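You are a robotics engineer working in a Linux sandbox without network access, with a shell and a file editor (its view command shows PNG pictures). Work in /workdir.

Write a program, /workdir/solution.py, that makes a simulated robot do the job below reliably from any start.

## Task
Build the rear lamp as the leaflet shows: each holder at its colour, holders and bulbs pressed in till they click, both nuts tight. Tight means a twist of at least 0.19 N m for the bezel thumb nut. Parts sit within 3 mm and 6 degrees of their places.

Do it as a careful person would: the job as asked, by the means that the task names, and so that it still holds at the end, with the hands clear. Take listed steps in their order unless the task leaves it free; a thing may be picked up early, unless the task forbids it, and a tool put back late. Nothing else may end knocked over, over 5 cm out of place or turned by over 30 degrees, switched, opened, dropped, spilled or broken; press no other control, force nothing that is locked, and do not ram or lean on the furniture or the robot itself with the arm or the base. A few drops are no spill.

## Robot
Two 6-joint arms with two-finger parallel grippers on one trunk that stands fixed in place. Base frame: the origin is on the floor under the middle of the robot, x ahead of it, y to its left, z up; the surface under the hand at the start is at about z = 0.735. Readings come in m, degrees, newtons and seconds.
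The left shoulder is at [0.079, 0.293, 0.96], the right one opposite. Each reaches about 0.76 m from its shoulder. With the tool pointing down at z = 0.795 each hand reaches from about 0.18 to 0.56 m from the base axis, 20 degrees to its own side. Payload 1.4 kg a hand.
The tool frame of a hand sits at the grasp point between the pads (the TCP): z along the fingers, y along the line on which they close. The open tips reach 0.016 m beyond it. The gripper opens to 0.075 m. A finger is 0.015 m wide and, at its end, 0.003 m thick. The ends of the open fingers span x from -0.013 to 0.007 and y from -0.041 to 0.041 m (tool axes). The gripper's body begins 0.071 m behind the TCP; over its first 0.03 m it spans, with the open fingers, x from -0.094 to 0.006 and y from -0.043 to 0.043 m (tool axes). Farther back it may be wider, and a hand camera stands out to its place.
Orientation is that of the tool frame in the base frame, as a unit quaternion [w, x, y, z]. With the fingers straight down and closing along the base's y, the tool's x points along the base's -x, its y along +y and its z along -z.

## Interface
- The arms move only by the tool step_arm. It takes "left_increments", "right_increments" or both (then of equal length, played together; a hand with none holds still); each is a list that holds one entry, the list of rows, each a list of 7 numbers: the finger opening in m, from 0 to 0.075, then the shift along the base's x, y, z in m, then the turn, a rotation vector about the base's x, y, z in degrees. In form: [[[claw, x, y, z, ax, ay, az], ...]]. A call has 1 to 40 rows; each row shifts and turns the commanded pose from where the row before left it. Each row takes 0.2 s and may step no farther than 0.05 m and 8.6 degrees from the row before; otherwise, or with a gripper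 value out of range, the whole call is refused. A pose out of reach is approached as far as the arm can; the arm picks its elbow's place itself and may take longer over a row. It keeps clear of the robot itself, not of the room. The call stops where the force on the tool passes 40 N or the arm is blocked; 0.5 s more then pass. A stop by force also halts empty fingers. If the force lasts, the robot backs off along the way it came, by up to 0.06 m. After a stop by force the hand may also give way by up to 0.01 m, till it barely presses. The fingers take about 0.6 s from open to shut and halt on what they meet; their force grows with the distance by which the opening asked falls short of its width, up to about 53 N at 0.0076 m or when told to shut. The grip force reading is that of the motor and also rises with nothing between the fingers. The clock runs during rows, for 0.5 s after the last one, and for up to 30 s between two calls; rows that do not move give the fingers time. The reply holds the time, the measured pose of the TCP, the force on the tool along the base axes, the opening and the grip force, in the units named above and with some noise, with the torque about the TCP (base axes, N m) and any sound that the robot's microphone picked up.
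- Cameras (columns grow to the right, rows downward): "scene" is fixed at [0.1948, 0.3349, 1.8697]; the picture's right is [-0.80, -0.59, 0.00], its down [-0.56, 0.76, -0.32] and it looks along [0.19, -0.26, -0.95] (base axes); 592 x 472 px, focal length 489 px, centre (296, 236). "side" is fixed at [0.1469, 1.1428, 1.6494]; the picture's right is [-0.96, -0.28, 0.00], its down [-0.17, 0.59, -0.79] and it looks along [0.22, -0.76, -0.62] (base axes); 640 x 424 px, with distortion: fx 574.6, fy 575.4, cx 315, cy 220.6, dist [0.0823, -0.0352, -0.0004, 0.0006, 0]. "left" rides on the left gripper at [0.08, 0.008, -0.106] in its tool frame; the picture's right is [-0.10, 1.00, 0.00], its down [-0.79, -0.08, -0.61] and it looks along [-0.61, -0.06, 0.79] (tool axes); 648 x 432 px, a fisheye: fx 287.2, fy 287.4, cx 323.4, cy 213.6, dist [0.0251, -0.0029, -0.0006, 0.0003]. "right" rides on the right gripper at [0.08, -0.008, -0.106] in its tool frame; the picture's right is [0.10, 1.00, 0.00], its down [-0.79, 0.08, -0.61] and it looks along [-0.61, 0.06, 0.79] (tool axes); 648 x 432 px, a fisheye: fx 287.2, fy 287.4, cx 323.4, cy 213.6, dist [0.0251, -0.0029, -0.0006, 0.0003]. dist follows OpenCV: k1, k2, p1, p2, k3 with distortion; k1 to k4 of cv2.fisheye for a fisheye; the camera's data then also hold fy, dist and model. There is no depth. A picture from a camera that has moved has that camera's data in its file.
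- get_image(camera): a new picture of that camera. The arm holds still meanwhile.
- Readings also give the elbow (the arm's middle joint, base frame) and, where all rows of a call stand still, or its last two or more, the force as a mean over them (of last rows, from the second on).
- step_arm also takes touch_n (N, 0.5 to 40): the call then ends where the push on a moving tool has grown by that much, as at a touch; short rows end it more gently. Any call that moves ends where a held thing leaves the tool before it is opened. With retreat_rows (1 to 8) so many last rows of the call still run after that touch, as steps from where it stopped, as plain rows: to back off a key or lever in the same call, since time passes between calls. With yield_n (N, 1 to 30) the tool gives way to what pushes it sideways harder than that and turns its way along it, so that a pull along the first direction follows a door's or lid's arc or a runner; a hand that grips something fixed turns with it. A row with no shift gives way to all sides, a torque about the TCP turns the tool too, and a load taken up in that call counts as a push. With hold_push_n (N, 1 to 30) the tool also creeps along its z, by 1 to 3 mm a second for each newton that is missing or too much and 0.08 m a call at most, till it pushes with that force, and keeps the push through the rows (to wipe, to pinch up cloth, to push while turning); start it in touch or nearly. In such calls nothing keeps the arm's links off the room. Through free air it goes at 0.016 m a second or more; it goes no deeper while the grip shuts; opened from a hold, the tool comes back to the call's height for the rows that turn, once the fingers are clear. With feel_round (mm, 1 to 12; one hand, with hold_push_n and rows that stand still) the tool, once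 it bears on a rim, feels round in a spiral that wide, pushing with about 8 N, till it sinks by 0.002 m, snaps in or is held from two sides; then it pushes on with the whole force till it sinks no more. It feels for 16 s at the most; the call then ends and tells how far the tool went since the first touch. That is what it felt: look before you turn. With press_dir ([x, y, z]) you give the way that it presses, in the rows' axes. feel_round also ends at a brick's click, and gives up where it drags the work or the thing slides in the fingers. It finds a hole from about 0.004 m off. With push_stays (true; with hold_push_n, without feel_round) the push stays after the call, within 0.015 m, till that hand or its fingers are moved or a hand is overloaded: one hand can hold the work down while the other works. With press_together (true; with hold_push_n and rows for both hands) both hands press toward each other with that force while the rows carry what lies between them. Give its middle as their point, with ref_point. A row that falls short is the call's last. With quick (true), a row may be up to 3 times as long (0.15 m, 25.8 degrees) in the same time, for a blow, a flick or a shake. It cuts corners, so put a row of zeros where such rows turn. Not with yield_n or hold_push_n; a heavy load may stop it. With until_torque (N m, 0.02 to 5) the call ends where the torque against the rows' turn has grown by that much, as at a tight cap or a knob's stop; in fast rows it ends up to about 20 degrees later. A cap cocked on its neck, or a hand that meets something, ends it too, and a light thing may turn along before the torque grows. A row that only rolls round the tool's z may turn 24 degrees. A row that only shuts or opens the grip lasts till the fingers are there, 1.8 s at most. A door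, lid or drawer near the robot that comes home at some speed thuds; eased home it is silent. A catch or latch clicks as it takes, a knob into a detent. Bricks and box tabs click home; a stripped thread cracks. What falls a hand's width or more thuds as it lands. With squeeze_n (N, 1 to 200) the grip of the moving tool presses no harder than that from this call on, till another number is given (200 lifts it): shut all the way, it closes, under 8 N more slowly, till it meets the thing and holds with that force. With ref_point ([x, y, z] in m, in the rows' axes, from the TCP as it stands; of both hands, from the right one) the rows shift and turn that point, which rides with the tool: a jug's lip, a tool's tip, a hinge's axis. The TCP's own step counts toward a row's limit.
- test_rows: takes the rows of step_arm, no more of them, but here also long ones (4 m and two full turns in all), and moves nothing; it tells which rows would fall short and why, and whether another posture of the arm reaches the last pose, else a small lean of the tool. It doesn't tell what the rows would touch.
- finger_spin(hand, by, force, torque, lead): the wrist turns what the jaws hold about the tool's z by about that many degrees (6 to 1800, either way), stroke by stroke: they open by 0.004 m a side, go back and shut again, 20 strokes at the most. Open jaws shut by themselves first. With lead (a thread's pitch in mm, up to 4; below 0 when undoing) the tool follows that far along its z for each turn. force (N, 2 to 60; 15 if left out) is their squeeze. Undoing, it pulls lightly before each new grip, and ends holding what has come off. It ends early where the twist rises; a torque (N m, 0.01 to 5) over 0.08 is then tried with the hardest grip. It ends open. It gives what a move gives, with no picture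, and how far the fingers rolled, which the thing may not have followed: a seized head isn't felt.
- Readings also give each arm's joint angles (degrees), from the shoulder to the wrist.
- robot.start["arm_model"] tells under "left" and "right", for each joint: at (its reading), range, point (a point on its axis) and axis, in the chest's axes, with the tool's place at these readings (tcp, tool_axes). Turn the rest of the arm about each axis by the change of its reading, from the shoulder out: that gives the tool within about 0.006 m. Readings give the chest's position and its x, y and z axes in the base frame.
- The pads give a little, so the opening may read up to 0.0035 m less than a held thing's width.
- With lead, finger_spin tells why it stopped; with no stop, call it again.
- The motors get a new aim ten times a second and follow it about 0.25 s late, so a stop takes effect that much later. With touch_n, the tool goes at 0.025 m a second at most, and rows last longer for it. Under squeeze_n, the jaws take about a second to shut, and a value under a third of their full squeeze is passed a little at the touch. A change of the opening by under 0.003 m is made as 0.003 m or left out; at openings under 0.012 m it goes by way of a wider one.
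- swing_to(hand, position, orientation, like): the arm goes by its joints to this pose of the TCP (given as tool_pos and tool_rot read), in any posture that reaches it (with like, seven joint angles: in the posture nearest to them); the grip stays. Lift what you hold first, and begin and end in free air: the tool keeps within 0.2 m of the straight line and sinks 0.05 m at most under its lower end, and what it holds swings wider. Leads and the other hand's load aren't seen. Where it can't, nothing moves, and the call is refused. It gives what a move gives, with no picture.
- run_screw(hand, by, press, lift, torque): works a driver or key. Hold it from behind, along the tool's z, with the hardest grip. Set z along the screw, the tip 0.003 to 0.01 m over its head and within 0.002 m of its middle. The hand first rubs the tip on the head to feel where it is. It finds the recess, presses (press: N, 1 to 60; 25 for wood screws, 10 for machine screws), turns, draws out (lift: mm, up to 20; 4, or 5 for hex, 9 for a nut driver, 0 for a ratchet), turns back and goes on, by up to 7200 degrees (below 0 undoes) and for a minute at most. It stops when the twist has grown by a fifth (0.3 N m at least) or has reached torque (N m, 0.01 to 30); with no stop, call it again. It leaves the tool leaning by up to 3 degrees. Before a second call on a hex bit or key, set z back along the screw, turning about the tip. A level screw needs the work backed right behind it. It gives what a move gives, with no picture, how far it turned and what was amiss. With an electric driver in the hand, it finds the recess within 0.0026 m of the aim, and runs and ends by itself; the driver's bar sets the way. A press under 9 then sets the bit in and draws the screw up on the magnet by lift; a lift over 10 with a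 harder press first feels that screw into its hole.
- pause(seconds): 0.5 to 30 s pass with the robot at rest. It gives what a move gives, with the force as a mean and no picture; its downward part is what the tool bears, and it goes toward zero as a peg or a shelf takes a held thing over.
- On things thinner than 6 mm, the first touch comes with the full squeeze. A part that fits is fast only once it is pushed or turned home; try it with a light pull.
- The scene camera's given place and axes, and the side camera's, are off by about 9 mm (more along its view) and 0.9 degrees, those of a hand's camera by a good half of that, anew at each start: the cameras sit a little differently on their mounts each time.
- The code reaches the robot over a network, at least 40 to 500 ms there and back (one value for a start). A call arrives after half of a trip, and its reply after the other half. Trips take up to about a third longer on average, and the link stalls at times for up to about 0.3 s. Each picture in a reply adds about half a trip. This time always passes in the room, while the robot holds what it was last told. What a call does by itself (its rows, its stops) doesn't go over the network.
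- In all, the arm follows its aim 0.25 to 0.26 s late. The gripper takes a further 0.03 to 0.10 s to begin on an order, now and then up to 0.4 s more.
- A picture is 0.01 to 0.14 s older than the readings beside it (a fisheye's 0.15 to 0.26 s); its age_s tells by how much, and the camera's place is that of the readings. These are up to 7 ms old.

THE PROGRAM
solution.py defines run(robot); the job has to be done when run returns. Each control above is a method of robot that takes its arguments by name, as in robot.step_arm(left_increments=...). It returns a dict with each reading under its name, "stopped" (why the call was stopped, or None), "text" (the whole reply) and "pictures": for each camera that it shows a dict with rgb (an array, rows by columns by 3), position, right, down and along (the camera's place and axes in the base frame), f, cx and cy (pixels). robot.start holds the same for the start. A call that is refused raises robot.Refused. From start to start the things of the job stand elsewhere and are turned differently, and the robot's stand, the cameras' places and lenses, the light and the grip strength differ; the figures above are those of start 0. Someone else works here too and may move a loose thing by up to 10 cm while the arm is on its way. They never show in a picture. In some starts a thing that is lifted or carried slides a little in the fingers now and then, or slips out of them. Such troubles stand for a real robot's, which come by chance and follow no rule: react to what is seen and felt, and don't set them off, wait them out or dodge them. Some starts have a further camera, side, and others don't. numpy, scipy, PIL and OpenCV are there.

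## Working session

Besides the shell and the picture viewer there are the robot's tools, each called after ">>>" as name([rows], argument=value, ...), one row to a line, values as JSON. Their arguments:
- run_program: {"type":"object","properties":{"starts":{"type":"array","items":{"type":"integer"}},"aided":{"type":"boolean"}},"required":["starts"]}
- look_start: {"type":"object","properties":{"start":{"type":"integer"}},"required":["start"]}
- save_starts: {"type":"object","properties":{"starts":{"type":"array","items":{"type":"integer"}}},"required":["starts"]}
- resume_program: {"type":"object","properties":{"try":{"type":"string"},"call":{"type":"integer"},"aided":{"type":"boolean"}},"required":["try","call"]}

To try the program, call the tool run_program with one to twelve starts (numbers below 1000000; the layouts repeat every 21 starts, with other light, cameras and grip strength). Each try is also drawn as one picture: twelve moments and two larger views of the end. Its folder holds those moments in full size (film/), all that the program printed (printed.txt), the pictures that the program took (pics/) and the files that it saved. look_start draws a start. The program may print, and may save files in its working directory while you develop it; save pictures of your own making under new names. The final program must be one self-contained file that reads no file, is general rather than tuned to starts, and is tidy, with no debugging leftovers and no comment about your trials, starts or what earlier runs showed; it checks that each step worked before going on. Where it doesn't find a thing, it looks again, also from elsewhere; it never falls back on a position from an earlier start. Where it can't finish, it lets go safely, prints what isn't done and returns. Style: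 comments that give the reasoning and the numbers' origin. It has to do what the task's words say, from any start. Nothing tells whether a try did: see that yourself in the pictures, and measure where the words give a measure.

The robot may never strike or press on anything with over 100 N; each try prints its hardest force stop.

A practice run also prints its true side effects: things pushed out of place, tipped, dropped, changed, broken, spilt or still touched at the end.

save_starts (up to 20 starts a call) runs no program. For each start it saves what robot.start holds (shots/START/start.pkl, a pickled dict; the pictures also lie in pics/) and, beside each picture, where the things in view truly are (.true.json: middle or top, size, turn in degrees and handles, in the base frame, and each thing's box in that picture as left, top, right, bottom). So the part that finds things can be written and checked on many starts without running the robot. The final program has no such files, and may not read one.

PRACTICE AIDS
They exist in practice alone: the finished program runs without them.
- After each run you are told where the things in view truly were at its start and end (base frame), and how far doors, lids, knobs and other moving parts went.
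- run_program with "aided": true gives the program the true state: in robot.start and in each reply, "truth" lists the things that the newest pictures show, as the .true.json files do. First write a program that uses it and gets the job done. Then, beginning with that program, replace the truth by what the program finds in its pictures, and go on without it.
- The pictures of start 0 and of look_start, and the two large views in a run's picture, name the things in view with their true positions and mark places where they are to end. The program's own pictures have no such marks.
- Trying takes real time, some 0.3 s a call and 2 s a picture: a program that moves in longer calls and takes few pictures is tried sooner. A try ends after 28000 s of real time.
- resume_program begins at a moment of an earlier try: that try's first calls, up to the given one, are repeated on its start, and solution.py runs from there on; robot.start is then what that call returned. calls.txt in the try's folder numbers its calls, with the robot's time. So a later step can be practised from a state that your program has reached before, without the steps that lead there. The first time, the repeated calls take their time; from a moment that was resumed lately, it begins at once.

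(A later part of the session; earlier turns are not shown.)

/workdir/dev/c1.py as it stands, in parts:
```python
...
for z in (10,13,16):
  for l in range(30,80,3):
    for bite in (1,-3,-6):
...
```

```bash
cd /workdir && cat src/p4_parts* src/p5b_parts*
```

```text
# ----------------------------------------------------------------------------------------------
# The lamp's parts and the furniture of the job. All sizes were measured from hand-camera
# pictures; each frame has its origin on the underside, in the middle.
# ----------------------------------------------------------------------------------------------

SOCKETS = {"orange": -102, "red": -34, "blue": 34, "white": 102}      # along the housing
STUDS = (-162, 162)
DECK, POST_TOP, STUD_TOP = 20, 49, 77
BOARD_TOP = 9
RAILS = ((-52, 20), (0, 23))                                          # across the rack, and top
RACK_HOLES = (-114, -38, 38, 114)

HOUSING = Shape(
    [Box((-180, 180), (-48, 48), (0, DECK - 0.5))]
    + [Rod(r, (DECK - 1, top), x) for x in STUDS for r, top in ((9, POST_TOP), (3, STUD_TOP))],
    [Bevel(a, b, DECK, 1) for a, b in sides(corners((-180, 180), (-48, 48)))]
    + [Circle(r, DECK, x) for x in SOCKETS.values() for r in (16.9, 9.5)]
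    + [line for x in SOCKETS.values() for line in outline(corners((x - 26, x + 26), (-45, -33)), DECK)]
    + [Wall((r, low), (r, top), x) for x in STUDS for r, low, top in ((9, DECK, POST_TOP), (2.9, POST_TOP, STUD_TOP))]
    + [Circle(9, DECK, x) for x in STUDS],
    holes=[Rod(9, (8, 30), x) for x in SOCKETS.values()], grey=True)

BOARD = Shape([Box((-149, 149), (-87.5, 87.5), (0, BOARD_TOP))],
              outline(corners((-149, 149), (-87.5, 87.5)), BOARD_TOP, 6))

RACK = Shape(
    [Box((-149.5, 149.5), (-79.5, 79.5), (0, BOARD_TOP))]
    + [Box((-140, 140), (y - 13.75, y + 13.75), (0, top)) for y, top in RAILS]
    + [Rod(2, (0, 17), x, 46) for x in (-38, 38)],
    outline(corners((-149.5, 149.5), (-79.5, 79.5)), BOARD_TOP, 6)
    + [line for y, top in RAILS for line in outline(corners((-140, 140), (y - 13.75, y + 13.75)), top, 8)]
    + [Circle(8.9, top, x, y) for x in RACK_HOLES for y, top in RAILS],
    holes=[Rod(8.9, (BOARD_TOP, 40), x, y) for x in RACK_HOLES for y, _ in RAILS])

BEZEL = Shape(
    [Box((-132, 132), (-33, 33), (0, 5)), Box((-176, 176), (-14, 14), (0, 5))],
    outline(corners((-132, 132), (-33, 33)), 5, 5)
    + [Line([side * a, b, 5], [side * c, d, 5]) for side in (-1, 1)
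       for a, b, c, d in ((134, -14, 176, -14), (176, -14, 176, 14), (176, 14, 134, 14))]
    + [Circle(26.4, 5, x) for x in SOCKETS.values()] + [Circle(3.75, 5, x) for x in STUDS],
    holes=[Rod(26.4, (-9, 14), x) for x in SOCKETS.values()] + [Rod(3.75, (-9, 14), x) for x in STUDS], grey=True)

BEZEL_LIES = 24                                                       # on its rest, over the table
REST = Shape([Box((-111, 111), (-32, 32), (0, 6))] + [Box((x - 6, x + 6), (-32, 32), (0, BEZEL_LIES)) for x in (-68, 68)],
             outline(corners((-111, 111), (-32, 32)), 6))

LEANING = turn(0, -29 * DEG)                                          # the leaflet, an A3 sheet on an easel
LEAFLET = Shape([Box((-215, 215), (-2, 6), (0, 300), LEANING), Box((-215, 215), (0, 185), (0, 3))],
                [Line([x, 0, 0], LEANING @ [x, 0, 297]) for x in (-215, 215)], grey=True)

HOLDER = Shape(
    [Turned([(0, 0), (7.85, 0), (7.85, 10.2), (11.35, 10.2), (11.35, 30), (8.6, 30), (8.6, 15), (0, 15)])],
    [Circle(7.55, 0.3), Wall((7.85, 0), (7.85, 10.2)), Circle(11.35, 10.2), Wall((11.35, 10.2), (11.35, 30)),
     Circle(11.35, 30), Circle(8.6, 30)])

GLOBE = [(12.15 * np.cos(a), 34.8 + 12.15 * np.sin(a)) for a in np.linspace(-22, 90, 9) * DEG]
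BULB = Shape(
    [Turned([(0, 1.7), (7.45, 1.7), (7.45, 18), *GLOBE])],
    [Circle(7.45, 1.7), Wall((7.45, 1.7), (7.45, 18)), Circle(7.45, 18), Wall((7.4, 20), GLOBE[0]), Ball(12.15, 34.8, GLOBE[0][1])])

CUP = Shape(
    [Turned([(12, 0), (25.2, 0), (25.2, 26), (22.9, 26), (19, 13), (12, 6)])],
    [Circle(25.2, 0.3), Wall((25.2, 0), (25.2, 26)), Circle(25.2, 25.7), Circle(22.9, 26), Circle(12, 6)])

LENS = Shape(
    [Turned([(25.6, 0), (28.9, 0), (28.9, 8.6), (25.7, 8.6), (25, 37.3), (0, 37.3), (0, 35), (23, 35), (23, 6), (25.6, 6)]),
     Rod(24, (0, 36))],                 # the hollow counts as solid for everything but what the lens rests on
    [Circle(28.9, 0), Circle(28.9, 8.6), Wall((28.9, 0), (28.9, 8.6)), Wall((25.7, 8.6), (25.05, 36.2)), Circle(24.45, 37.2)])

NUT = Shape(
    [Turned([(2.8, 0), (7, 0), (7, 6), (12, 6), (12, 17), (2.8, 17)])],
    [Circle(7, 0), Wall((7, 0), (7, 6)), Circle(12, 6), Wall((12, 6), (12, 17)), Circle(12, 17), Circle(2.8, 17)])


def directions(step):
    """Frames whose z axes cover the sphere, about `step` apart."""
    tilts = np.linspace(0, np.pi, int(round(np.pi / step)) + 1)
    pairs = np.concatenate([grid([t], np.linspace(0, 2 * np.pi, max(1, int(2 * np.pi * np.sin(t) / step)), endpoint=False))
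                            for t in tilts])
    return turn(2, pairs[:, 1]) @ turn(1, pairs[:, 0])


class Kind:
    """A kind of round part. It is held by its axis at the first height in `grips` (the others
    serve only to move it to a better place), with the fingertips `bite` beyond that point.
    Going into the lamp it could first touch with its origin at height `entry`, and ends at `seat`;
    till it is pressed or screwed, it `stands` that much higher. `lies` is its axis's tilt on its side."""

    def __init__(self, name, shape, grips, bite, squeeze, entry, seat, stands, lies):
        self.name, self.shape, self.squeeze, self.lies, self.grips = name, shape, squeeze, lies * DEG, np.array(grips) * MM
        self.bite, self.entry, self.seat, self.stands = bite * MM, entry * MM, seat * MM, stands * MM
        section = shape.solids[0].section
        self.width, self.length = self.width_at(self.grips[0]), np.ptp(section[:, 1])
        self.middle = EZ * (section[:, 1].min() + self.length / 2)
        rings = [ring for a, b in sides(list(section)) for ring in np.linspace(a, b, int(np.linalg.norm(b - a) / (7 * MM)) + 2)[:-1]]
        self.skin = np.concatenate([turn(2, np.arange(12) * np.pi / 6)[..., 0] * r + EZ * z for r, z in rings if r > 0])
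        cells = grid(*[span(0.03, self.width / 7)] * 3) + self.middle
        heights = self.middle[2] + np.linspace(-0.42, 0.42, 20) * self.length
        width = np.interp(cells[:, 2], heights, [self.width_at(z) for z in heights], 0, 0)
        self.core = self.thinned(cells[np.hypot(cells[:, 0], cells[:, 1]) < 0.425 * width], 32)
        self.outlines = np.array([self.outline(tilt) for tilt in np.linspace(0, np.pi, 37)])

    def width_at(self, height):
        return 2 * float(0.05 - self.shape.distance(np.array([0.05, 0, height])))

    @staticmethod
    def thinned(rows, n):
        return rows[np.linspace(0, len(rows) - 1, n).astype(int)]

    def outline(self, tilt):
        """The edges that show from this angle off the axis, at a usual distance."""
        eye = self.middle + 0.2 * turn(1, tilt)[:, 2]
        points, tangents, _ = self.shape.seen_from(eye)
        return self.thinned(np.c_[points, tangents][~Body(self.shape, Pose()).hides(points, eye)], 56)


# A holder needs the full squeeze for its press; glass and thin walls get about half of it.
KINDS = {kind.name: kind for kind in (
    Kind("holder", HOLDER, grips=(21, 27, 14), bite=6.5, squeeze=200, entry=DECK, seat=10, stands=3, lies=90),
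    Kind("cup", CUP, grips=(17, 9), bite=7.5, squeeze=25, entry=40, seat=DECK, stands=0, lies=90),
    Kind("bulb", BULB, grips=(34.8, 11), bite=7.5, squeeze=30, entry=38.3, seat=24.5, stands=3, lies=81),
    Kind("lens", LENS, grips=(26, 4.3), bite=7.5, squeeze=25, entry=46, seat=40, stands=0, lies=97),
    Kind("nut", NUT, grips=(11.5,), bite=4.5, squeeze=30, entry=STUD_TOP, seat=54, stands=4.5, lies=90))}
CLICKING = ("holder", "bulb")

STOCK = {("lens", "amber"): 1, ("lens", "red"): 2, ("lens", "clear"): 1, ("cup", "grey"): 4,
         **{("holder", colour): 1 for colour in SOCKETS}, ("nut", "brass"): 2, ("bulb", "amber"): 1, ("bulb", "clear"): 3}


class Part(Body):
    def __init__(self, sort, pose):
        self.sort, self.kind = sort, KINDS[sort[0]]
        super().__init__(self.kind.shape, pose)
        self.skin = self.kind.skin

    def crowds(self, other):
        """Whether the two are too near each other to be both there. Only in the lamp do parts stack."""
        stacked = other.place and other.kind.seat < self.kind.seat
        return not stacked and np.linalg.norm((self.middle - other.middle)[:2]) < 0.4 * (self.kind.width + other.kind.width)

    def stands_in(self, seat, squarely):
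        """Whether it is in this seat, with at most a press or some turns still to be given."""
        x, y, z = seat.into(self.pose.p) / MM
        height, tilt = {"holder": (11, 10), "bulb": (5, 10), "nut": (9, 10)}.get(self.kind.name, (2.5, 4))
        return np.hypot(x, y) < 2.5 and z < height and angle_between(self.pose.axis, EZ) < (4 if squarely else tilt) * DEG

    def __str__(self):
        return " ".join(self.sort[::-1])


# Tints against the table's: middle, direction of the long axis (degrees), long and short spread.
PAINTS = {"table": ((-0.01, 0), 0, 0.04, 0.04), "wood": ((0.375, -0.18), -60, 0.07, 0.028),
          "grey": ((0.18, 0.08), -63, 0.08, 0.04), "orange": ((0.71, -0.75), -75, 0.28, 0.09),
          "red": ((1.2, 0.02), 0, 0.27, 0.13), "blue": ((-0.18, 0.62), 0, 0.12, 0.13),
          "brass": ((0.32, -0.5), -72, 0.18, 0.055), "amber": ((0.62, -0.14), -45, 0.16, 0.1)}
PAINTS_OF = {"white": ["grey"], "clear": ["grey"], ("lens", "amber"): ["orange"], ("bulb", "amber"): ["amber", "grey"]}


def paint_of(sort):
    return [list(PAINTS).index(name) for name in PAINTS_OF.get(sort) or PAINTS_OF.get(sort[1], [sort[1]])]


def paint_maps(view):
    """For each paint, the chance that a block of 2 by 2 pixels shows it (0 to 255)."""
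    if "paints" not in view.cache:
        tints = cv2.resize(cv2.GaussianBlur(view.tints(), (0, 0), 0.5), None, fx=0.5, fy=0.5, interpolation=cv2.INTER_AREA)
        odds = []
        for middle, way, *sd in PAINTS.values():
            d = (tints - np.float32(middle)) @ np.float32(turn(2, way * DEG)[:2, :2] / sd)
            odds.append(1 / np.square(np.square(1 + (d[..., 0] ** 2 + d[..., 1] ** 2) / 6)) / np.float32(np.sqrt(np.prod(sd))))
        view.cache["paints"] = (255 * np.array(odds) / (sum(odds) + 0.01)).astype(np.uint8)
    return view.cache["paints"]


def painted(view, paints, uv):
    """The chance that these pixels show one of these paints."""
    return sum(sample(paint_maps(view)[paint], uv / 2 - 0.25) / np.float32(255) for paint in paints)


def blank_out(view, bodies):
    """Takes the grey furniture out of a view's grey paint, so that grey parts stand out, and the
    leaflet, which has pictures of all the parts, out of the view altogether. What is bright on the
    dark housing stays, as it may be a part that lies there."""
    rows, cols = view.rgb.shape[:2]
    bright = cv2.dilate(np.uint8(view.colours()[..., 2] > 0), np.ones((5, 5)))[::2, ::2] > 0
    rays = view.ray(grid(np.arange(0, rows, 2) + 0.5, np.arange(0, cols, 2) + 0.5)[:, ::-1])
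    for body in bodies:
        if body.shape.grey:
            met = np.any([box.met_by(body.pose.into(view.camera.p), rays @ body.pose.R)
                          for box in body.shape.solids if isinstance(box, Box)], 0).reshape(bright.shape)
            if body.shape is LEAFLET:
                view.open_pixels()[np.kron(met, np.ones((2, 2), bool))] = 0
            else:
                paint_maps(view)[list(PAINTS).index("grey"), met & ~(bright & (body.shape is HOUSING))] = 0


def room_distance(points, bodies, reach=15 * MM):
    """Distance of points to the table, or to the nearest body that is within reach of them."""
    x, y, z = (np.ascontiguousarray(points[..., i]) for i in range(3))
    gap, low, high = z - TABLE, np.array([x.min(), y.min(), z.min()]) if x.size else 0, [x.max(), y.max(), z.max()] if x.size else 0
    for body in bodies:
        middle, radius = body.middle, body.shape.radius
        if np.linalg.norm(middle - np.clip(middle, low, high)) < radius + np.max(reach):
            near = (x - middle[0]) ** 2 + (y - middle[1]) ** 2 + (z - middle[2]) ** 2 < (radius + reach) ** 2
            gap[near] = np.minimum(gap[near], body.distance(points[near]))
    return gap


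class Votes:
    """Cells of space over the table, each with the share of views that show each paint there."""
    CELL = 4 * MM

    def __init__(self, views, xs, ys, top):
        axes = np.arange(*xs, self.CELL), np.arange(*ys, self.CELL), TABLE + np.arange(6 * MM, top, 1.5 * self.CELL)
        self.size, self.cells = tuple(map(len, axes)), grid(*axes)
        votes, self.weight = np.zeros((len(PAINTS), len(self.cells)), np.float32), np.zeros(len(self.cells), np.float32)
        for view in views:
            reach = np.linalg.norm(self.cells - view.camera.p, axis=1)
            near = np.nonzero(reach < 0.34)[0]
            uv = view.project(self.cells[near])
            shown = sample(view.open_pixels(), uv, cv2.INTER_NEAREST) > 0
            near, (col, row) = near[shown], np.round(uv[shown]).astype(int).T // 2
            votes[:, near] += paint_maps(view)[:, row, col] / 255 * (0.2 / reach[near]) ** 2
            self.weight[near] += (0.2 / reach[near]) ** 2
        self.share = votes / (self.weight + 0.3)

    def peaks(self, sort, bodies, count):
        """Places where a part of this sort may be, likeliest first."""
        kind, share = KINDS[sort[0]], self.share[paint_of(sort)].sum(0).reshape(self.size)
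        blur = kind.width / 4 / self.CELL
        share = ndimage.gaussian_filter(share, (blur, blur, 0)) - ndimage.gaussian_filter(share, (2.5 * blur, 2.5 * blur, 0))
        some = share > 0.02
        height = room_distance(self.cells[some.ravel()], bodies)
        share[some] *= np.exp(-0.5 * ((height - min(kind.width, kind.length) / 2) / (7 * MM)) ** 2)
        tops = np.nonzero(((share == ndimage.maximum_filter(share, (5, 5, 9))) & (share > 0.03)).ravel())[0]
        places = self.cells[tops[np.argsort(-share.ravel()[tops])]]
        return list(places[unclaimed(places, bodies)][:count])


def within(points, xs, ys):
    return (points[..., 0] > xs[0]) & (points[..., 0] < xs[1]) & (points[..., 1] > ys[0]) & (points[..., 1] < ys[1])


def unclaimed(points, bodies):
    """Which of the points are not where a known part already is."""
    free = np.ones(len(points), bool)
    for part in [body for body in bodies if isinstance(body, Part)]:
        free &= np.linalg.norm((points - part.middle)[:, :2], axis=1) > part.kind.width / 2 + 4 * MM
    return free


def views_of(views, point, radius, count=7):
    """The nearest views that show a ball round the point."""
    ball = point + radius * np.r_[np.eye(3), -np.eye(3)[:2]]
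    ranked = sorted((np.linalg.norm(view.camera.p - point) / (view.sees(ball).mean() ** 2 + 1e-3), i) for i, view in enumerate(views))
    return [views[i] for reach, i in ranked[:count] if reach < FARTHEST]


def unrest(kind, poses, bodies):
    """By how much a part at these poses sinks into things, or lacks support to some side."""
    skin = poses.out(kind.skin)
    gap = room_distance(skin, bodies)
    out = turn(2, np.arange(8) * np.pi / 4)[..., 0] @ np.swapaxes(skin - poses.out(kind.middle[None]), -1, -2)
    return np.maximum(-gap.min(-1), np.where(out > -3 * MM, gap[..., None, :], 1).min(-1).max(-1))


def likely_poses(views, sort, centre, bodies, count=3):
    """Tries a part in every direction and at every shift within reach against the pictures'
    edges and paints. A small shift only slides its outline, so each view is scored once."""
    kind, frames = KINDS[sort[0]], directions(14 * DEG)
    shifts = grid(span(15 * MM, 1.5 * MM), span(15 * MM, 1.5 * MM), span(10 * MM, 2 * MM))
    score = np.zeros((len(frames), len(shifts)), np.float32)
    for view in views:
        toward = unit(view.camera.p - centre) @ frames
        R = frames @ turn(2, np.arctan2(toward[:, 1], toward[:, 0]))
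        outline = kind.outlines[np.round(np.arccos(np.clip(toward[:, 2], -1, 1)) / np.pi * 36).astype(int)]
        pose = Pose(centre - R @ kind.middle, R)
        uv, normal = view.across(pose.out(outline[..., :3]).reshape(-1, 3), (outline[..., 3:] @ np.swapaxes(R, 1, 2)).reshape(-1, 3))
        way = np.round(np.arctan2(normal[:, 1], normal[:, 0]) * 8 / np.pi).astype(int).reshape(len(R), -1) % 8
        slide = np.round(view.project(centre + shifts) - view.project(centre)).astype(int)
        uv, core, low, size = uv.reshape(len(R), -1, 2), view.project(pose.out(kind.core)), slide.min(0), np.ptp(slide, axis=0) + 1
        (left, top), (right, bottom) = np.int_([uv.min((0, 1)) + low - 5, uv.max((0, 1)) + low + size + 5])
        box = np.dstack(np.meshgrid(range(left, right), range(top, bottom)))
        maps = np.r_[edge_maps(sample(view.rgb, box)), np.uint8([255 * painted(view, paint_of(sort), box)])]
        maps[:, sample(view.open_pixels(), box) == 0] = 60          # what is hidden counts as a middling match
        windows = np.lib.stride_tricks.sliding_window_view(maps, size[::-1], (1, 2))
        for layers, pixels, weight in ((way.T, uv, 0.7), ([8] * len(kind.core), core, 0.3)):
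            total = np.zeros((len(R), *size[::-1]), np.uint16)
            for layer, col, row in zip(layers, *(np.round(pixels).astype(int) + low - [left, top]).T):
                total += windows[layer, row, col]
            score += total[:, slide[:, 1] - low[1], slide[:, 0] - low[0]] * np.float32(weight / 255 / pixels.shape[1] / len(views))
    best = np.argpartition(-score, 6, axis=1)[:, :6].ravel()
    which = np.repeat(np.arange(len(frames)), 6)
    poses = Pose(centre + shifts[best] - frames[which] @ kind.middle, frames[which])
    score = score[which, best] - 0.015 * np.maximum(unrest(kind, poses, bodies) / MM - 2.5, 0)
    score += usualness(poses.axis)
    found = []
    for k in np.argsort(-score):
        if score[k] < max(0.2, score.max() - 0.06) or len(found) == count:
            break
        if all(angle_between(poses[k].axis, pose.axis) > 40 * DEG for pose in found):
            found.append(poses[k])
    return found


def paint_share(views, part, others):
    """How much of what shows of the part has its paint; of a glass bulb, 0.4 is all that can be asked."""
    points, shares = part.pose.out(part.kind.core), []
    for view in views:
        shown = view.sees(points)
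        for body in others:
            shown &= ~body.hides(points, view.camera.p)
        shares += list(painted(view, paint_of(part.sort), view.project(points[shown])))
    return min(sum(shares) / max(len(shares), 1) / (0.4 if part.shape is BULB else 1), 1)


def circle_facing(eye, centres, radius):
    """16 points round each centre, on a circle that faces the eye."""
    toward = unit(eye - centres)
    across, angles = unit(np.cross(toward, EX + EY / 3)), np.arange(16)[:, None, None] * np.pi / 8
    return centres + radius * (np.cos(angles) * across + np.sin(angles) * np.cross(toward, across))


def glass_colour(views, bulb):
    """A globe shows half the redness of what is behind it, and its own: 0.1 if clear, over 0.35 if amber."""
    centre = bulb.pose.out(EZ * bulb.kind.grips[0])

    def redness(view, radii):
        rings = [circle_facing(view.camera.p, centre, radius * MM) for radius in radii]
        return np.median(tint(sample(view.rgb, view.project(np.array(rings))) / 255)[..., 0]) - view.arm.table_tint[0]

    own = np.median([redness(view, (4, 6, 8, 9, 10)) - redness(view, (14, 15, 16)) / 2 for view in views])
    bulb.own = own   #D
    return "amber" if own > 0.25 else "clear"


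FIXED = VIEW_SD / 100
# The least rating at which a part is believed: about midway between those of real parts and of
# their look-alikes, such as the housing's coloured rings.
PRESENT = {"holder": 0.6, "cup": 0.52, "bulb": 0.48, "lens": 0.53, "nut": 0.45}


def rating(views, part, others):
    """How well the pictures bear out the part at its pose, by its paint and by those of its edges
    that do not run along a known body's (0 to 1). A few points of edge may match by chance."""
    def its_own(view, uv, normal):
        own = np.ones(len(uv), bool)
        for body in others:
            if body not in view.cache:
                local, tangents, _ = body.visible_edges(view, others)
                view.cache[body] = view.across(body.pose.out(local), tangents @ body.pose.R.T)
            gap, across = uv[:, None] - view.cache[body][0], view.cache[body][1]
            own &= ~((np.abs(np.sum(gap * across, -1)) < 1.5) & (np.linalg.norm(gap, axis=-1) < 6) & (np.abs(normal @ across.T) > 0.9)).any(1)
        return own

    share, number = agreement(views, part, others, its_own)
    return (share * min(number / (20 * len(views)), 1)) ** 0.7 * paint_share(views, part, others) ** 0.3


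def usualness(axis):
    """Parts mostly stand, often lie, and are hardly ever upside down."""
    return 0.02 * axis[..., 2] + 0.02 * (axis[..., 2] > 0.9)


def refine(views, part, others, resting=False, reaches=(3, 2)):
    """Fits a part to the views, which stay as they were, and rates the result. One that rests
    squarely on something keeps its height and tilt, and is the likelier for it."""
    tools = [view.tool for view in views]
    part.expect(*(([3 * MM, 3 * MM, 0.2 * MM], [0.2 * DEG, 0.2 * DEG, 8 * DEG]) if resting else ([3 * MM] * 3, [6 * DEG] * 3)))
    fit(views, [part], others, reaches, view_sd=VIEW_SD / 2)
    merit = rating(views, part, others) + usualness(part.pose.axis) + 0.06 * resting
    for view, tool in zip(views, tools):
        view.put(tool)
    return merit - 0.04 * max(abs(unrest(part.kind, part.pose, others)) / MM - 1.2, 0)


def at_rest(kind, pose, bodies):
    """The pose set square on what is under it, standing or lying, if it is near such a rest."""
    tilt = min((0, kind.lies, np.pi), key=lambda tilt: abs(np.arccos(np.clip(pose.axis[2], -1, 1)) - tilt))
    R, pivot = turn(2, np.arctan2(*pose.axis[1::-1])) @ turn(1, tilt), EZ * kind.grips[0]
    heights = span(6 * MM, 0.4 * MM)[:, None] * EZ
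    poses = Pose(pose.out(pivot) - R @ pivot + heights, np.tile(R, (len(heights), 1, 1)))
    wobble = np.abs(unrest(kind, poses, bodies))
    return poses[wobble.argmin()] if wobble.min() < 1 * MM and angle_between(R[:, 2], pose.axis) < 25 * DEG else None


def candidates(views, sort, pose, others):
    """The part fitted freely from this pose and, where it can, set square: (merit, part) for each."""
    free = Part(sort, pose)
    found = [(refine(views, free, others), free)]
    upended = free.pose @ Pose(EZ * 2 * free.kind.grips[0], turn(0, np.pi))
    square = at_rest(free.kind, pose, others) or at_rest(free.kind, free.pose, others) or at_rest(free.kind, upended, others)
    if square:
        part = Part(sort, square)
        found.append((refine(views, part, others, True), part))
    if free.shape in (CUP, LENS) and max(0.35, found[-1][0]) <= found[0][0] < 0.7:       # askew, its wide rim may be out of the fit's reach
        part = Part(sort, free.pose)
        found.append((refine(views, part, others, reaches=(8, 6, 4, 2)), part))
    for merit, part in found: part.merit = merit   #D
    return found


def rack_places(kind, bodies):
    """The poses in which parts of this kind stand in the rack's holes."""
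    y, z = {"holder": (RAILS[0][0], 9.8), "bulb": (RAILS[1][0], 7.5)}.get(kind.name, (None, None))
    return [body.pose @ flat(x * MM, y * MM, z * MM) for body in bodies if body.shape is RACK and z for x in RACK_HOLES]


def seats_under(part, bodies):
    """The poses in which a part that was last seen over the lamp would stand if it had fallen in."""
    seats = [body.pose @ flat(x * MM, 0, part.kind.seat + part.kind.stands) for body in bodies if body.shape is HOUSING
             for x in (STUDS if part.shape is NUT else SOCKETS.values())]
    return [seat for seat in seats if np.linalg.norm((seat.p - part.middle)[:2]) < 30 * MM]


def standing_bulbs(views, bodies, xs, ys, count=5):
    """Poses in which a bulb may stand on the rack or the board. A clear one takes on the colour of
    the wood there, so it is its round outline that is looked for."""
    radius, poses = 12.15 * MM, []
    for body in [body for body in bodies if body.shape in (RACK, BOARD)]:
        cells = grid(span(0.15, 2 * MM), span(0.088, 2 * MM), [0])
        tops = np.max([top * MM * (body.shape.distance(cells + EZ * (top - 1) * MM) < 0) for top in (BOARD_TOP, *(top for _, top in RAILS))], 0)
        feet = body.pose.out(cells + EZ * (tops[:, None] - 1.7 * MM))
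        centres, total, weight = feet + EZ * KINDS["bulb"].grips[0], np.zeros(len(cells)), np.full(len(cells), 1.0)
        wanted = within(feet, xs, ys) & unclaimed(feet, bodies)
        for view in views:
            near = np.nonzero(wanted & (np.linalg.norm(centres - view.camera.p, axis=1) < 0.26))[0]
            near = near[view.sees(centres[near], radius)]
            rim = view.project(circle_facing(view.camera.p, centres[near], radius))
            total[near] += np.sqrt(view.edge_support(rim, rim - view.project(centres[near]))).mean(0)
            weight[near] += 1
        score = (total / weight).reshape(151, -1)
        score = np.where(score == ndimage.maximum_filter(score, 9), score, 0).ravel()
        poses += [(score[k], Pose(feet[k])) for k in np.argsort(-score)[:count] if score[k] > 0]
    standing_bulbs.log = [(round(float(s), 2), (p.p * 1000).round()) for s, p in sorted(poses, key=lambda p: -p[0])]   #D
    return [pose for _, pose in sorted(poses, key=lambda p: -p[0])[:count]]


def leads(views, votes, sort, count, bodies, xs, ys, hints):
    """Where a part of this sort is worth looking for: its middle, and its pose if that can be guessed."""
    kind, hints = KINDS[sort[0]], [hint for hint in hints if hint.sort == sort]
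    poses = rack_places(kind, bodies) + [pose for hint in hints for pose in [hint.pose, *seats_under(hint, bodies)]]
    poses += standing_bulbs(views, bodies, xs, ys) if sort == ("bulb", "clear") else []
    places = votes.peaks(sort, bodies, 2 * count + 2 + int(4 * np.ptp(ys))) + [hint.middle for hint in hints if not unclaimed(hint.middle[None], bodies)[0]]
    found = [(pose.out(kind.middle), pose) for pose in poses] + [(centre, None) for centre in places]
    return [(centre, pose) for centre, pose in found if within(centre, xs, ys)]


def find_parts(views, wanted, bodies, xs, ys, hints=(), missed=None):
    """The wanted parts (sort: number) that show within the bounds, beside the known bodies.
    Big things come first, as they hide small ones; kinds that look alike compete for a place.
    Less proof is asked of a sort that has been missed everywhere else."""
    for view in views:
        blank_out(view, bodies)
    piled = any(body.place and within(body.middle, xs, ys) for body in bodies)
    votes, found = Votes(views, xs, ys, (96 if piled else 56) * MM), []
    for kinds in (("lens", "cup"), ("holder",), ("nut",), ("bulb",)):
        rated, known = [], bodies + found
        for sort in [sort for sort in wanted if sort[0] in kinds and wanted[sort] > 0]:
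            for centre, given in leads(views, votes, sort, wanted[sort], known, xs, ys, hints):
                near, others = views_of(views, centre, KINDS[sort[0]].width / 2), [b for b in known if b.distance(centre) < 0.06]
                for pose in [] if len(near) < 2 else [given] if given else likely_poses(near, sort, centre, others):
                    rated += candidates(near, sort, pose, others)
        find_parts.log = getattr(find_parts, "log", [])[-300:] + [p for _, p in rated]   #D
        for merit, part in sorted(rated, key=lambda r: -r[0]):
            if part.shape is BULB and wanted["bulb", "amber"] > 0:
                part.sort = "bulb", glass_colour(views_of(views, part.middle, 12 * MM) or views, part)
            crowded = any(part.crowds(other) for other in bodies + found if isinstance(other, Part))
            believed = merit > PRESENT[part.kind.name] - 0.12 * (part.sort == missed)
            if believed and not crowded and sum(p.sort == part.sort for p in found) < wanted[part.sort]:
                found.append(part)
    return found


def bare_table(views, xs, ys):
    """A map of the places at which some view shows the table's bare top."""
    cells, bare = grid(xs, ys, [TABLE]), False
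    for view in views:
        uv = view.project(cells)
        bare |= (painted(view, [0], uv) * sample(view.open_pixels(), uv) > 0.8) & (np.linalg.norm(cells - view.camera.p, axis=1) < 0.7)
    return np.float32(bare.reshape(len(xs), len(ys)))


def find_table_ends(views):
    """How far to the right and to the left the table has been seen. A wall stands at its right
    end, and a bench beyond its left one."""
    ys = span(0.95, 4 * MM)
    ys = ys[bare_table(views, np.arange(0.25, 0.7, 0.01), ys).mean(0) > 0.25]
    return np.array([ys.min(), ys.max()])


def find_leaflet(views, bezel):
    """The leaflet's easel stands behind the bezel, and covers a piece of the table as wide as itself."""
    cell, found = 4 * MM, []
    xs, ys = bezel.pose.p[0] + np.arange(-0.05, 0.36, cell), bezel.pose.p[1] + span(0.5, cell)
    bare, cells = bare_table(views, xs, ys), grid(span(0.16, cell), span(0.26, cell), [0]).reshape(81, -1, 3)
    for yaw in -np.pi / 2 + span(16 * DEG, 1 * DEG):
        along, behind = np.abs(cells @ turn(2, yaw)[:, 0]), cells @ turn(2, yaw)[:, 1]
        covered = (along < 0.21) & (behind > 0) & (behind < 0.08)
        around = (along < 0.225) & (behind > -0.012) & (behind < 0.08) & ~covered
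        score = cv2.filter2D(bare, -1, np.float32(around / around.sum() - 4 * covered / covered.sum()), borderType=cv2.BORDER_CONSTANT)
        score[:20] = score[-25:] = -4
        i, j = np.unravel_index(score.argmax(), score.shape)
        found.append((score[i, j], flat(xs[i], ys[j], TABLE, yaw)))
    return Body(LEAFLET, max(found, key=lambda f: f[0])[1])
```

```bash
cd /workdir/dev && sed -i 's/^    print(price,width.*/    if ok.any(): print(price,width,"best slack with table clear",sl[ok].max(),tilt[ok][sl[ok].argmax()], "best low with slack>0", lo[sl>0].max() if (sl>0).any() else None, tilt[sl>0][lo[sl>0].argmax()] if (sl>0).any() else None)/; s/range(30,80,3)/range(42,66,2)/' c1.py && python3 c1.py; grep -n "JOINT_LOW" ../src/*; cat ../src/p6_rig*
```

```text
[ 0.76 -0.24  0.73] [-0.  0.  1.] [ 0.76 -0.24  0.74] [ 0.06 -0.3   0.96] 0.6999509316713426 dict_keys(['name', 'shape', 'squeeze', 'lies', 'grips', 'bite', 'entry', 'seat', 'stands', 'width', 'length', 'middle', 'skin', 'core', 'outlines']) 0.017 [0.01] 0.0045000000000000005 0.024000003933906555
inf 0.1766493320465088
0 0.024000003933906555 best slack with table clear -15.792750284821286 24.965281168816503 best low with slack>0 -4.775427136769705 55.03572469304336
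1 0.024000003933906555 best slack with table clear -15.792759785239353 24.965281168816503 best low with slack>0 -3.9158287779942347 55.03572469304336
20 0.024000003933906555 best slack with table clear 8.832001888144415 54.717992222853866 best low with slack>0 6.254301891308267 52.253224920501566
10 42 1: slack -15.8 low 4.6 | 10 42 -3: slack -15.8 low 7.6 | 10 42 -6: slack -15.8 low 9.8 | 
10 44 1: slack -15.8 low 4.5 | 10 44 -3: slack -15.8 low 7.3 | 10 44 -6: slack -15.8 low 9.5 | 
10 46 1: slack -15.8 low 4.3 | 10 46 -3: slack -15.8 low 7.1 | 10 46 -6: slack -15.8 low 9.2 | 
10 48 1: slack -15.8 low 4.2 | 10 48 -3: slack -15.8 low 6.9 | 10 48 -6: slack -15.8 low 8.9 | 
10 50 1: slack -15.8 low 4.1 | 10 50 -3: slack -6.9 low 6.6 | 10 50 -6: slack -2.5 low 8.6 | 
10 52 1: slack -0.8 low 3.9 | 10 52 -3: slack 3.4 low 6.4 | 10 52 -6: slack 6.1 low 8.3 | 
10 54 1: slack 6.7 low -1.4 | 10 54 -3: slack 9.9 low 0.9 | 10 54 -6: slack 12.1 low 2.7 | 
10 56 1: slack 12.2 low -6.8 | 10 56 -3: slack 15.0 low -4.6 | 10 56 -6: slack 16.9 low -2.9 | 
10 58 1: slack 16.6 low -12.2 | 10 58 -3: slack 19.1 low -10.1 | 10 58 -6: slack 20.9 low -8.5 | 
10 60 1: slack 20.3 low -17.7 | 10 60 -3: slack 22.7 low -15.7 | 10 60 -6: slack 24.4 low -14.2 | 
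10 62 1: slack 23.5 low -23.1 | 10 62 -3: slack 25.7 low -21.2 | 10 62 -6: slack 27.3 low -19.8 | 
10 64 1: slack 26.2 low -28.5 | 10 64 -3: slack 28.3 low -26.7 | 10 64 -6: slack 29.9 low -25.4 | 
13 42 1: slack -15.8 low 7.6 | 13 42 -3: slack -15.8 low 10.6 | 13 42 -6: slack -15.8 low 12.8 | 
13 44 1: slack -15.8 low 7.5 | 13 44 -3: slack -15.8 low 10.3 | 13 44 -6: slack -15.8 low 12.5 | 
13 46 1: slack -15.8 low 7.3 | 13 46 -3: slack -15.8 low 10.1 | 13 46 -6: slack -15.8 low 12.2 | 
13 48 1: slack -15.8 low 7.2 | 13 48 -3: slack -15.8 low 9.9 | 13 48 -6: slack -15.8 low 11.9 | 
13 50 1: slack -15.8 low 7.1 | 13 50 -3: slack -6.7 low 9.6 | 13 50 -6: slack -2.4 low 11.6 | 
13 52 1: slack -0.7 low 6.9 | 13 52 -3: slack 3.5 low 9.4 | 13 52 -6: slack 6.2 low 11.3 | 
13 54 1: slack 6.9 low 1.6 | 13 54 -3: slack 10.1 low 3.9 | 13 54 -6: slack 12.2 low 5.7 | 
13 56 1: slack 12.4 low -3.8 | 13 56 -3: slack 15.1 low -1.6 | 13 56 -6: slack 17.1 low 0.1 | 
13 58 1: slack 16.8 low -9.2 | 13 58 -3: slack 19.3 low -7.1 | 13 58 -6: slack 21.1 low -5.5 | 
13 60 1: slack 20.5 low -14.7 | 13 60 -3: slack 22.9 low -12.7 | 13 60 -6: slack 24.5 low -11.2 | 
13 62 1: slack 23.7 low -20.1 | 13 62 -3: slack 25.9 low -18.2 | 13 62 -6: slack 27.5 low -16.8 | 
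13 64 1: slack 26.4 low -25.5 | 13 64 -3: slack 28.5 low -23.7 | 13 64 -6: slack 30.1 low -22.4 | 
16 42 1: slack -15.8 low 10.6 | 16 42 -3: slack -15.8 low 13.6 | 16 42 -6: slack -15.8 low 15.8 | 
16 44 1: slack -15.8 low 10.5 | 16 44 -3: slack -15.8 low 13.3 | 16 44 -6: slack -15.8 low 15.5 | 
16 46 1: slack -15.8 low 10.3 | 16 46 -3: slack -15.8 low 13.1 | 16 46 -6: slack -15.8 low 15.2 | 
16 48 1: slack -15.8 low 10.2 | 16 48 -3: slack -15.8 low 12.9 | 16 48 -6: slack -15.8 low 14.9 | 
16 50 1: slack -15.8 low 10.1 | 16 50 -3: slack -6.6 low 12.6 | 16 50 -6: slack -2.4 low 14.6 | 
16 52 1: slack -0.5 low 9.9 | 16 52 -3: slack 3.6 low 12.4 | 16 52 -6: slack 6.3 low 14.3 | 
16 54 1: slack 7.0 low 4.6 | 16 54 -3: slack 10.2 low 6.9 | 16 54 -6: slack 12.3 low 8.7 | 
16 56 1: slack 12.5 low -0.8 | 16 56 -3: slack 15.2 low 1.4 | 16 56 -6: slack 17.2 low 3.1 | 
16 58 1: slack 16.9 low -6.2 | 16 58 -3: slack 19.4 low -4.1 | 16 58 -6: slack 21.2 low -2.5 | 
16 60 1: slack 20.7 low -11.7 | 16 60 -3: slack 23.0 low -9.7 | 16 60 -6: slack 24.7 low -8.2 | 
16 62 1: slack 23.9 low -17.1 | 16 62 -3: slack 26.1 low -15.2 | 16 62 -6: slack 27.7 low -13.8 | 
16 64 1: slack 26.6 low -22.5 | 16 64 -3: slack 28.7 low -20.7 | 16 64 -6: slack 30.3 low -19.4 | 
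../src/p1_arm.py:141:JOINT_LOW = np.array([-148, -88, 32, -85, -85, -118]) * DEG    # a straighter elbow no longer follows its command
../src/p1_arm.py:237:        return np.minimum(q - JOINT_LOW, JOINT_HIGH - q).min((0, -1))
# ----------------------------------------------------------------------------------------------
# Moving. Poses are true ones; the arm's model turns them into what the motors have to read.
# ----------------------------------------------------------------------------------------------

WIDE = 0.075
LONGEST_ROW = 0.04                                  # which keeps a row's turn under 8.6 degrees, too
STIFFNESS = np.array([80, 80, 80, 10, 10, 10])      # of the joints, N m per rad: their lag under a known push


class Rig:
    def __init__(self, robot):
        self.robot, self.reply, self.clicks = robot, robot.start, 0
        self.arms = {hand: Arm(hand) for hand in HANDS}
        self.mount = dict(RECKONED_MOUNT)
        self.aim = {hand: self.reading(hand) for hand in HANDS}       # the commanded poses
        self.drift = {hand: np.zeros(6) for hand in HANDS}            # the model's error just here
        self.opening = {hand: WIDE for hand in HANDS}

    def reading(self, hand):
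        turned = Rotation.from_quat(np.roll(self.reply[hand + "_tool_rot"], -1))
        return Pose(self.reply[hand + "_tool_pos"], turned.as_matrix())

    def joints(self, hand):
        return self.arms[hand].inverse(self.reading(hand))

    def tool(self, hand):
        return self.arms[hand].true_pose(self.joints(hand)).nudged(self.drift[hand])

    def lag(self, hand):
        return self.aim[hand].minus(self.reading(hand))

    def width(self, hand):
        return self.reply[hand + "_gripper_width"]

    def force(self, hand):
        return np.array(self.reply.get(hand + "_mean force") or self.reply[hand + "_force"])

    def twist(self, hand):
        """The torque with which the tool turns clockwise, seen from above."""
        return self.reply[hand + "_ft_torque"][2]

    def look(self, hand):
        """A picture is older than its pose, so it only counts once the arm has come to rest."""
        for _ in range(3):
            before = self.reading(hand)
            picture = self.call("get_image", camera=hand)["pictures"][hand]
            if np.linalg.norm(self.reading(hand).p - before.p) < 0.4 * MM:
                break
            log("still moving", self.reading(hand).minus(before) / s6)   #D
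        return View(picture, self.arms[hand], self.mount[hand], self.width(hand))

    def trust(self, view):
        """Moves from here on start at the place where this view was found to be."""
        self.drift[view.arm.hand] = view.tool.minus(view.reckoned())

    def call(self, control, **arguments):
        try:
            reply = getattr(self.robot, control)(**arguments)
        except self.robot.Refused as refusal:
            raise Trouble(f"{control} was refused: {refusal}")
        dbg.heard(reply, control)   #D
        self.reply = {**{key: value for key, value in self.reply.items() if "mean" not in key}, **reply}
        self.clicks += sum(line.startswith("heard") and ("snap" in line or "click" in line) for line in reply["text"].split("\n"))
        return reply

    def play(self, paths, **options):
        """Sends the hands through lists of commanded poses. Returns why they stopped, or None."""
        paths = {hand: [pose for ends in zip([self.aim[hand]] + path, path) for pose in between(*ends, LONGEST_ROW)] for hand, path in paths.items()}
        longest = max(map(len, paths.values()))
        for first in range(0, longest, 40):
            rows, passed = {}, {hand: [self.aim[hand]] for hand in paths}
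            for hand, path in paths.items():
                passed[hand] += [path[min(i, len(path) - 1)] for i in range(first, min(first + 40, longest))]
                steps = [b.minus(a) for a, b in zip(passed[hand], passed[hand][1:])]
                rows[hand + "_increments"] = [[[self.opening[hand], *map(float, s[:3]), *map(float, s[3:] / DEG)] for s in steps]]
            reply = self.call("step_arm", **rows, **options)
            stopped = reply["stopped"] or ("out of reach" if "out of reach" in reply["text"] else None)
            for hand in paths:
                self.aim[hand] = self.aim_after_stop(hand, passed[hand]) if stopped else passed[hand][-1]
            dbg.joints(self, paths)   #D
            if stopped:
                return stopped
        return None

    def aim_after_stop(self, hand, passed):
        """A stop sets the command back to where the tool is. A row out of reach leaves it that much
        short of the row as the reply says, which under a press is still well beyond the tool."""
        short = re.search(r"out of reach.*?row (\d+).*?short by ([\d.]+) m and ([\d.]+)", self.reply["text"])
        if self.reply["stopped"] or not short:
            return self.reading(hand)
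        asked = passed[int(short[1])]
        gap = self.reading(hand).minus(asked).reshape(2, 3)
        return asked.nudged((unit(gap) * np.minimum(np.linalg.norm(gap, axis=1), [float(short[2]), float(short[3]) * DEG])[:, None]).ravel())

    def run(self, paths, **options):
        """As play, for moves that nothing should stop."""
        stopped = self.play(paths, **options)
        if stopped:
            raise Trouble(f"a move was stopped ({stopped})")

    def joint_path(self, hand, goals, pace=0.035):
        """Commanded poses along straight lines in joint space, within a row's limits."""
        arm, path = self.arms[hand], []
        q = arm.inverse(self.aim[hand])
        for goal in goals:
            fine = arm.forward(np.linspace(q, goal, 21))
            fastest = max(np.linalg.norm(np.diff(fine.p, axis=0), axis=1).max() / pace,
                          np.linalg.norm(logm(fine.R[1:] @ np.swapaxes(fine.R[:-1], 1, 2)), axis=1).max() / (230 * DEG * pace))
            path += [arm.forward(x) for x in np.linspace(q, goal, int(20 * fastest) + 2)[1:]]
            path, q = path + path[-1:], goal           # a row of rest keeps the lagging arm from cutting the corner
        return path

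    def go(self, hand, *poses, pace=0.035):
        """A move through free air. The commands are steps, whose sum may creep from the robot's own
        over hundreds of moves; on average it has to be where the free tool comes to rest."""
        arm = self.arms[hand]
        self.drift[hand] = np.zeros(6)
        path = self.joint_path(hand, [arm.joints_for(pose) for pose in poses], pace)
        self.run({hand: path + path[-1:]})
        self.aim[hand] = self.aim[hand].nudged(-0.15 * self.lag(hand))
        if np.abs(self.aim[hand].minus(self.reading(hand)) / s6).max() > 8: log("AIM OFF", hand, self.aim[hand].minus(self.reading(hand)) / s6)   #D

    def command_for(self, hand, pose, lag=np.zeros(6), wind=0):
        """The command, kept within the arm's reach, under which a lagging tool comes to this pose."""
        arm = self.arms[hand]
        command = arm.forward(arm.joints_for(pose.nudged(-self.drift[hand])) + wind).nudged(lag)
        return arm.forward(arm.inverse(command))

    def line(self, hand, goal, pace=0.01):
        """Takes the tool straight to the goal. Friction keeps each joint behind its command by
        about as much as on the last move, provided that it goes on the same way."""
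        lag = self.lag(hand)
        path = [self.command_for(hand, pose, lag) for pose in between(self.tool(hand), goal, pace)]
        self.run({hand: path + path[-1:]})

    def push(self, hand, pose, lag, newtons, point):
        """Leads the tool to this pose and pushes down through this point. The joints are springs,
        so each is commanded past its place by its own share of the load."""
        _, pivots, axes = self.arms[hand].chain(self.joints(hand))
        wind = np.sum(axes * np.cross(point - pivots, -EZ * newtons), -1) / STIFFNESS
        path = between(self.aim[hand], self.command_for(hand, pose, lag, wind), 4 * MM)
        return self.play({hand: path + path[-1:] * 2})

    def set_fingers(self, hand, opening, **options):
        self.opening[hand] = float(np.clip(opening, 0, WIDE))
        self.play({hand: [self.aim[hand]] * 3}, **options)


def between(start, goal, pace):
    """Even steps from one pose to another; a turn counts as if on a lever of 0.27 m."""
    step = goal.minus(start)
    n = int(max(np.linalg.norm(step[:3]), np.linalg.norm(step[3:]) * 0.27) / pace) + 1
    return [start.nudged(step * (i + 1) / n) for i in range(n)]
```

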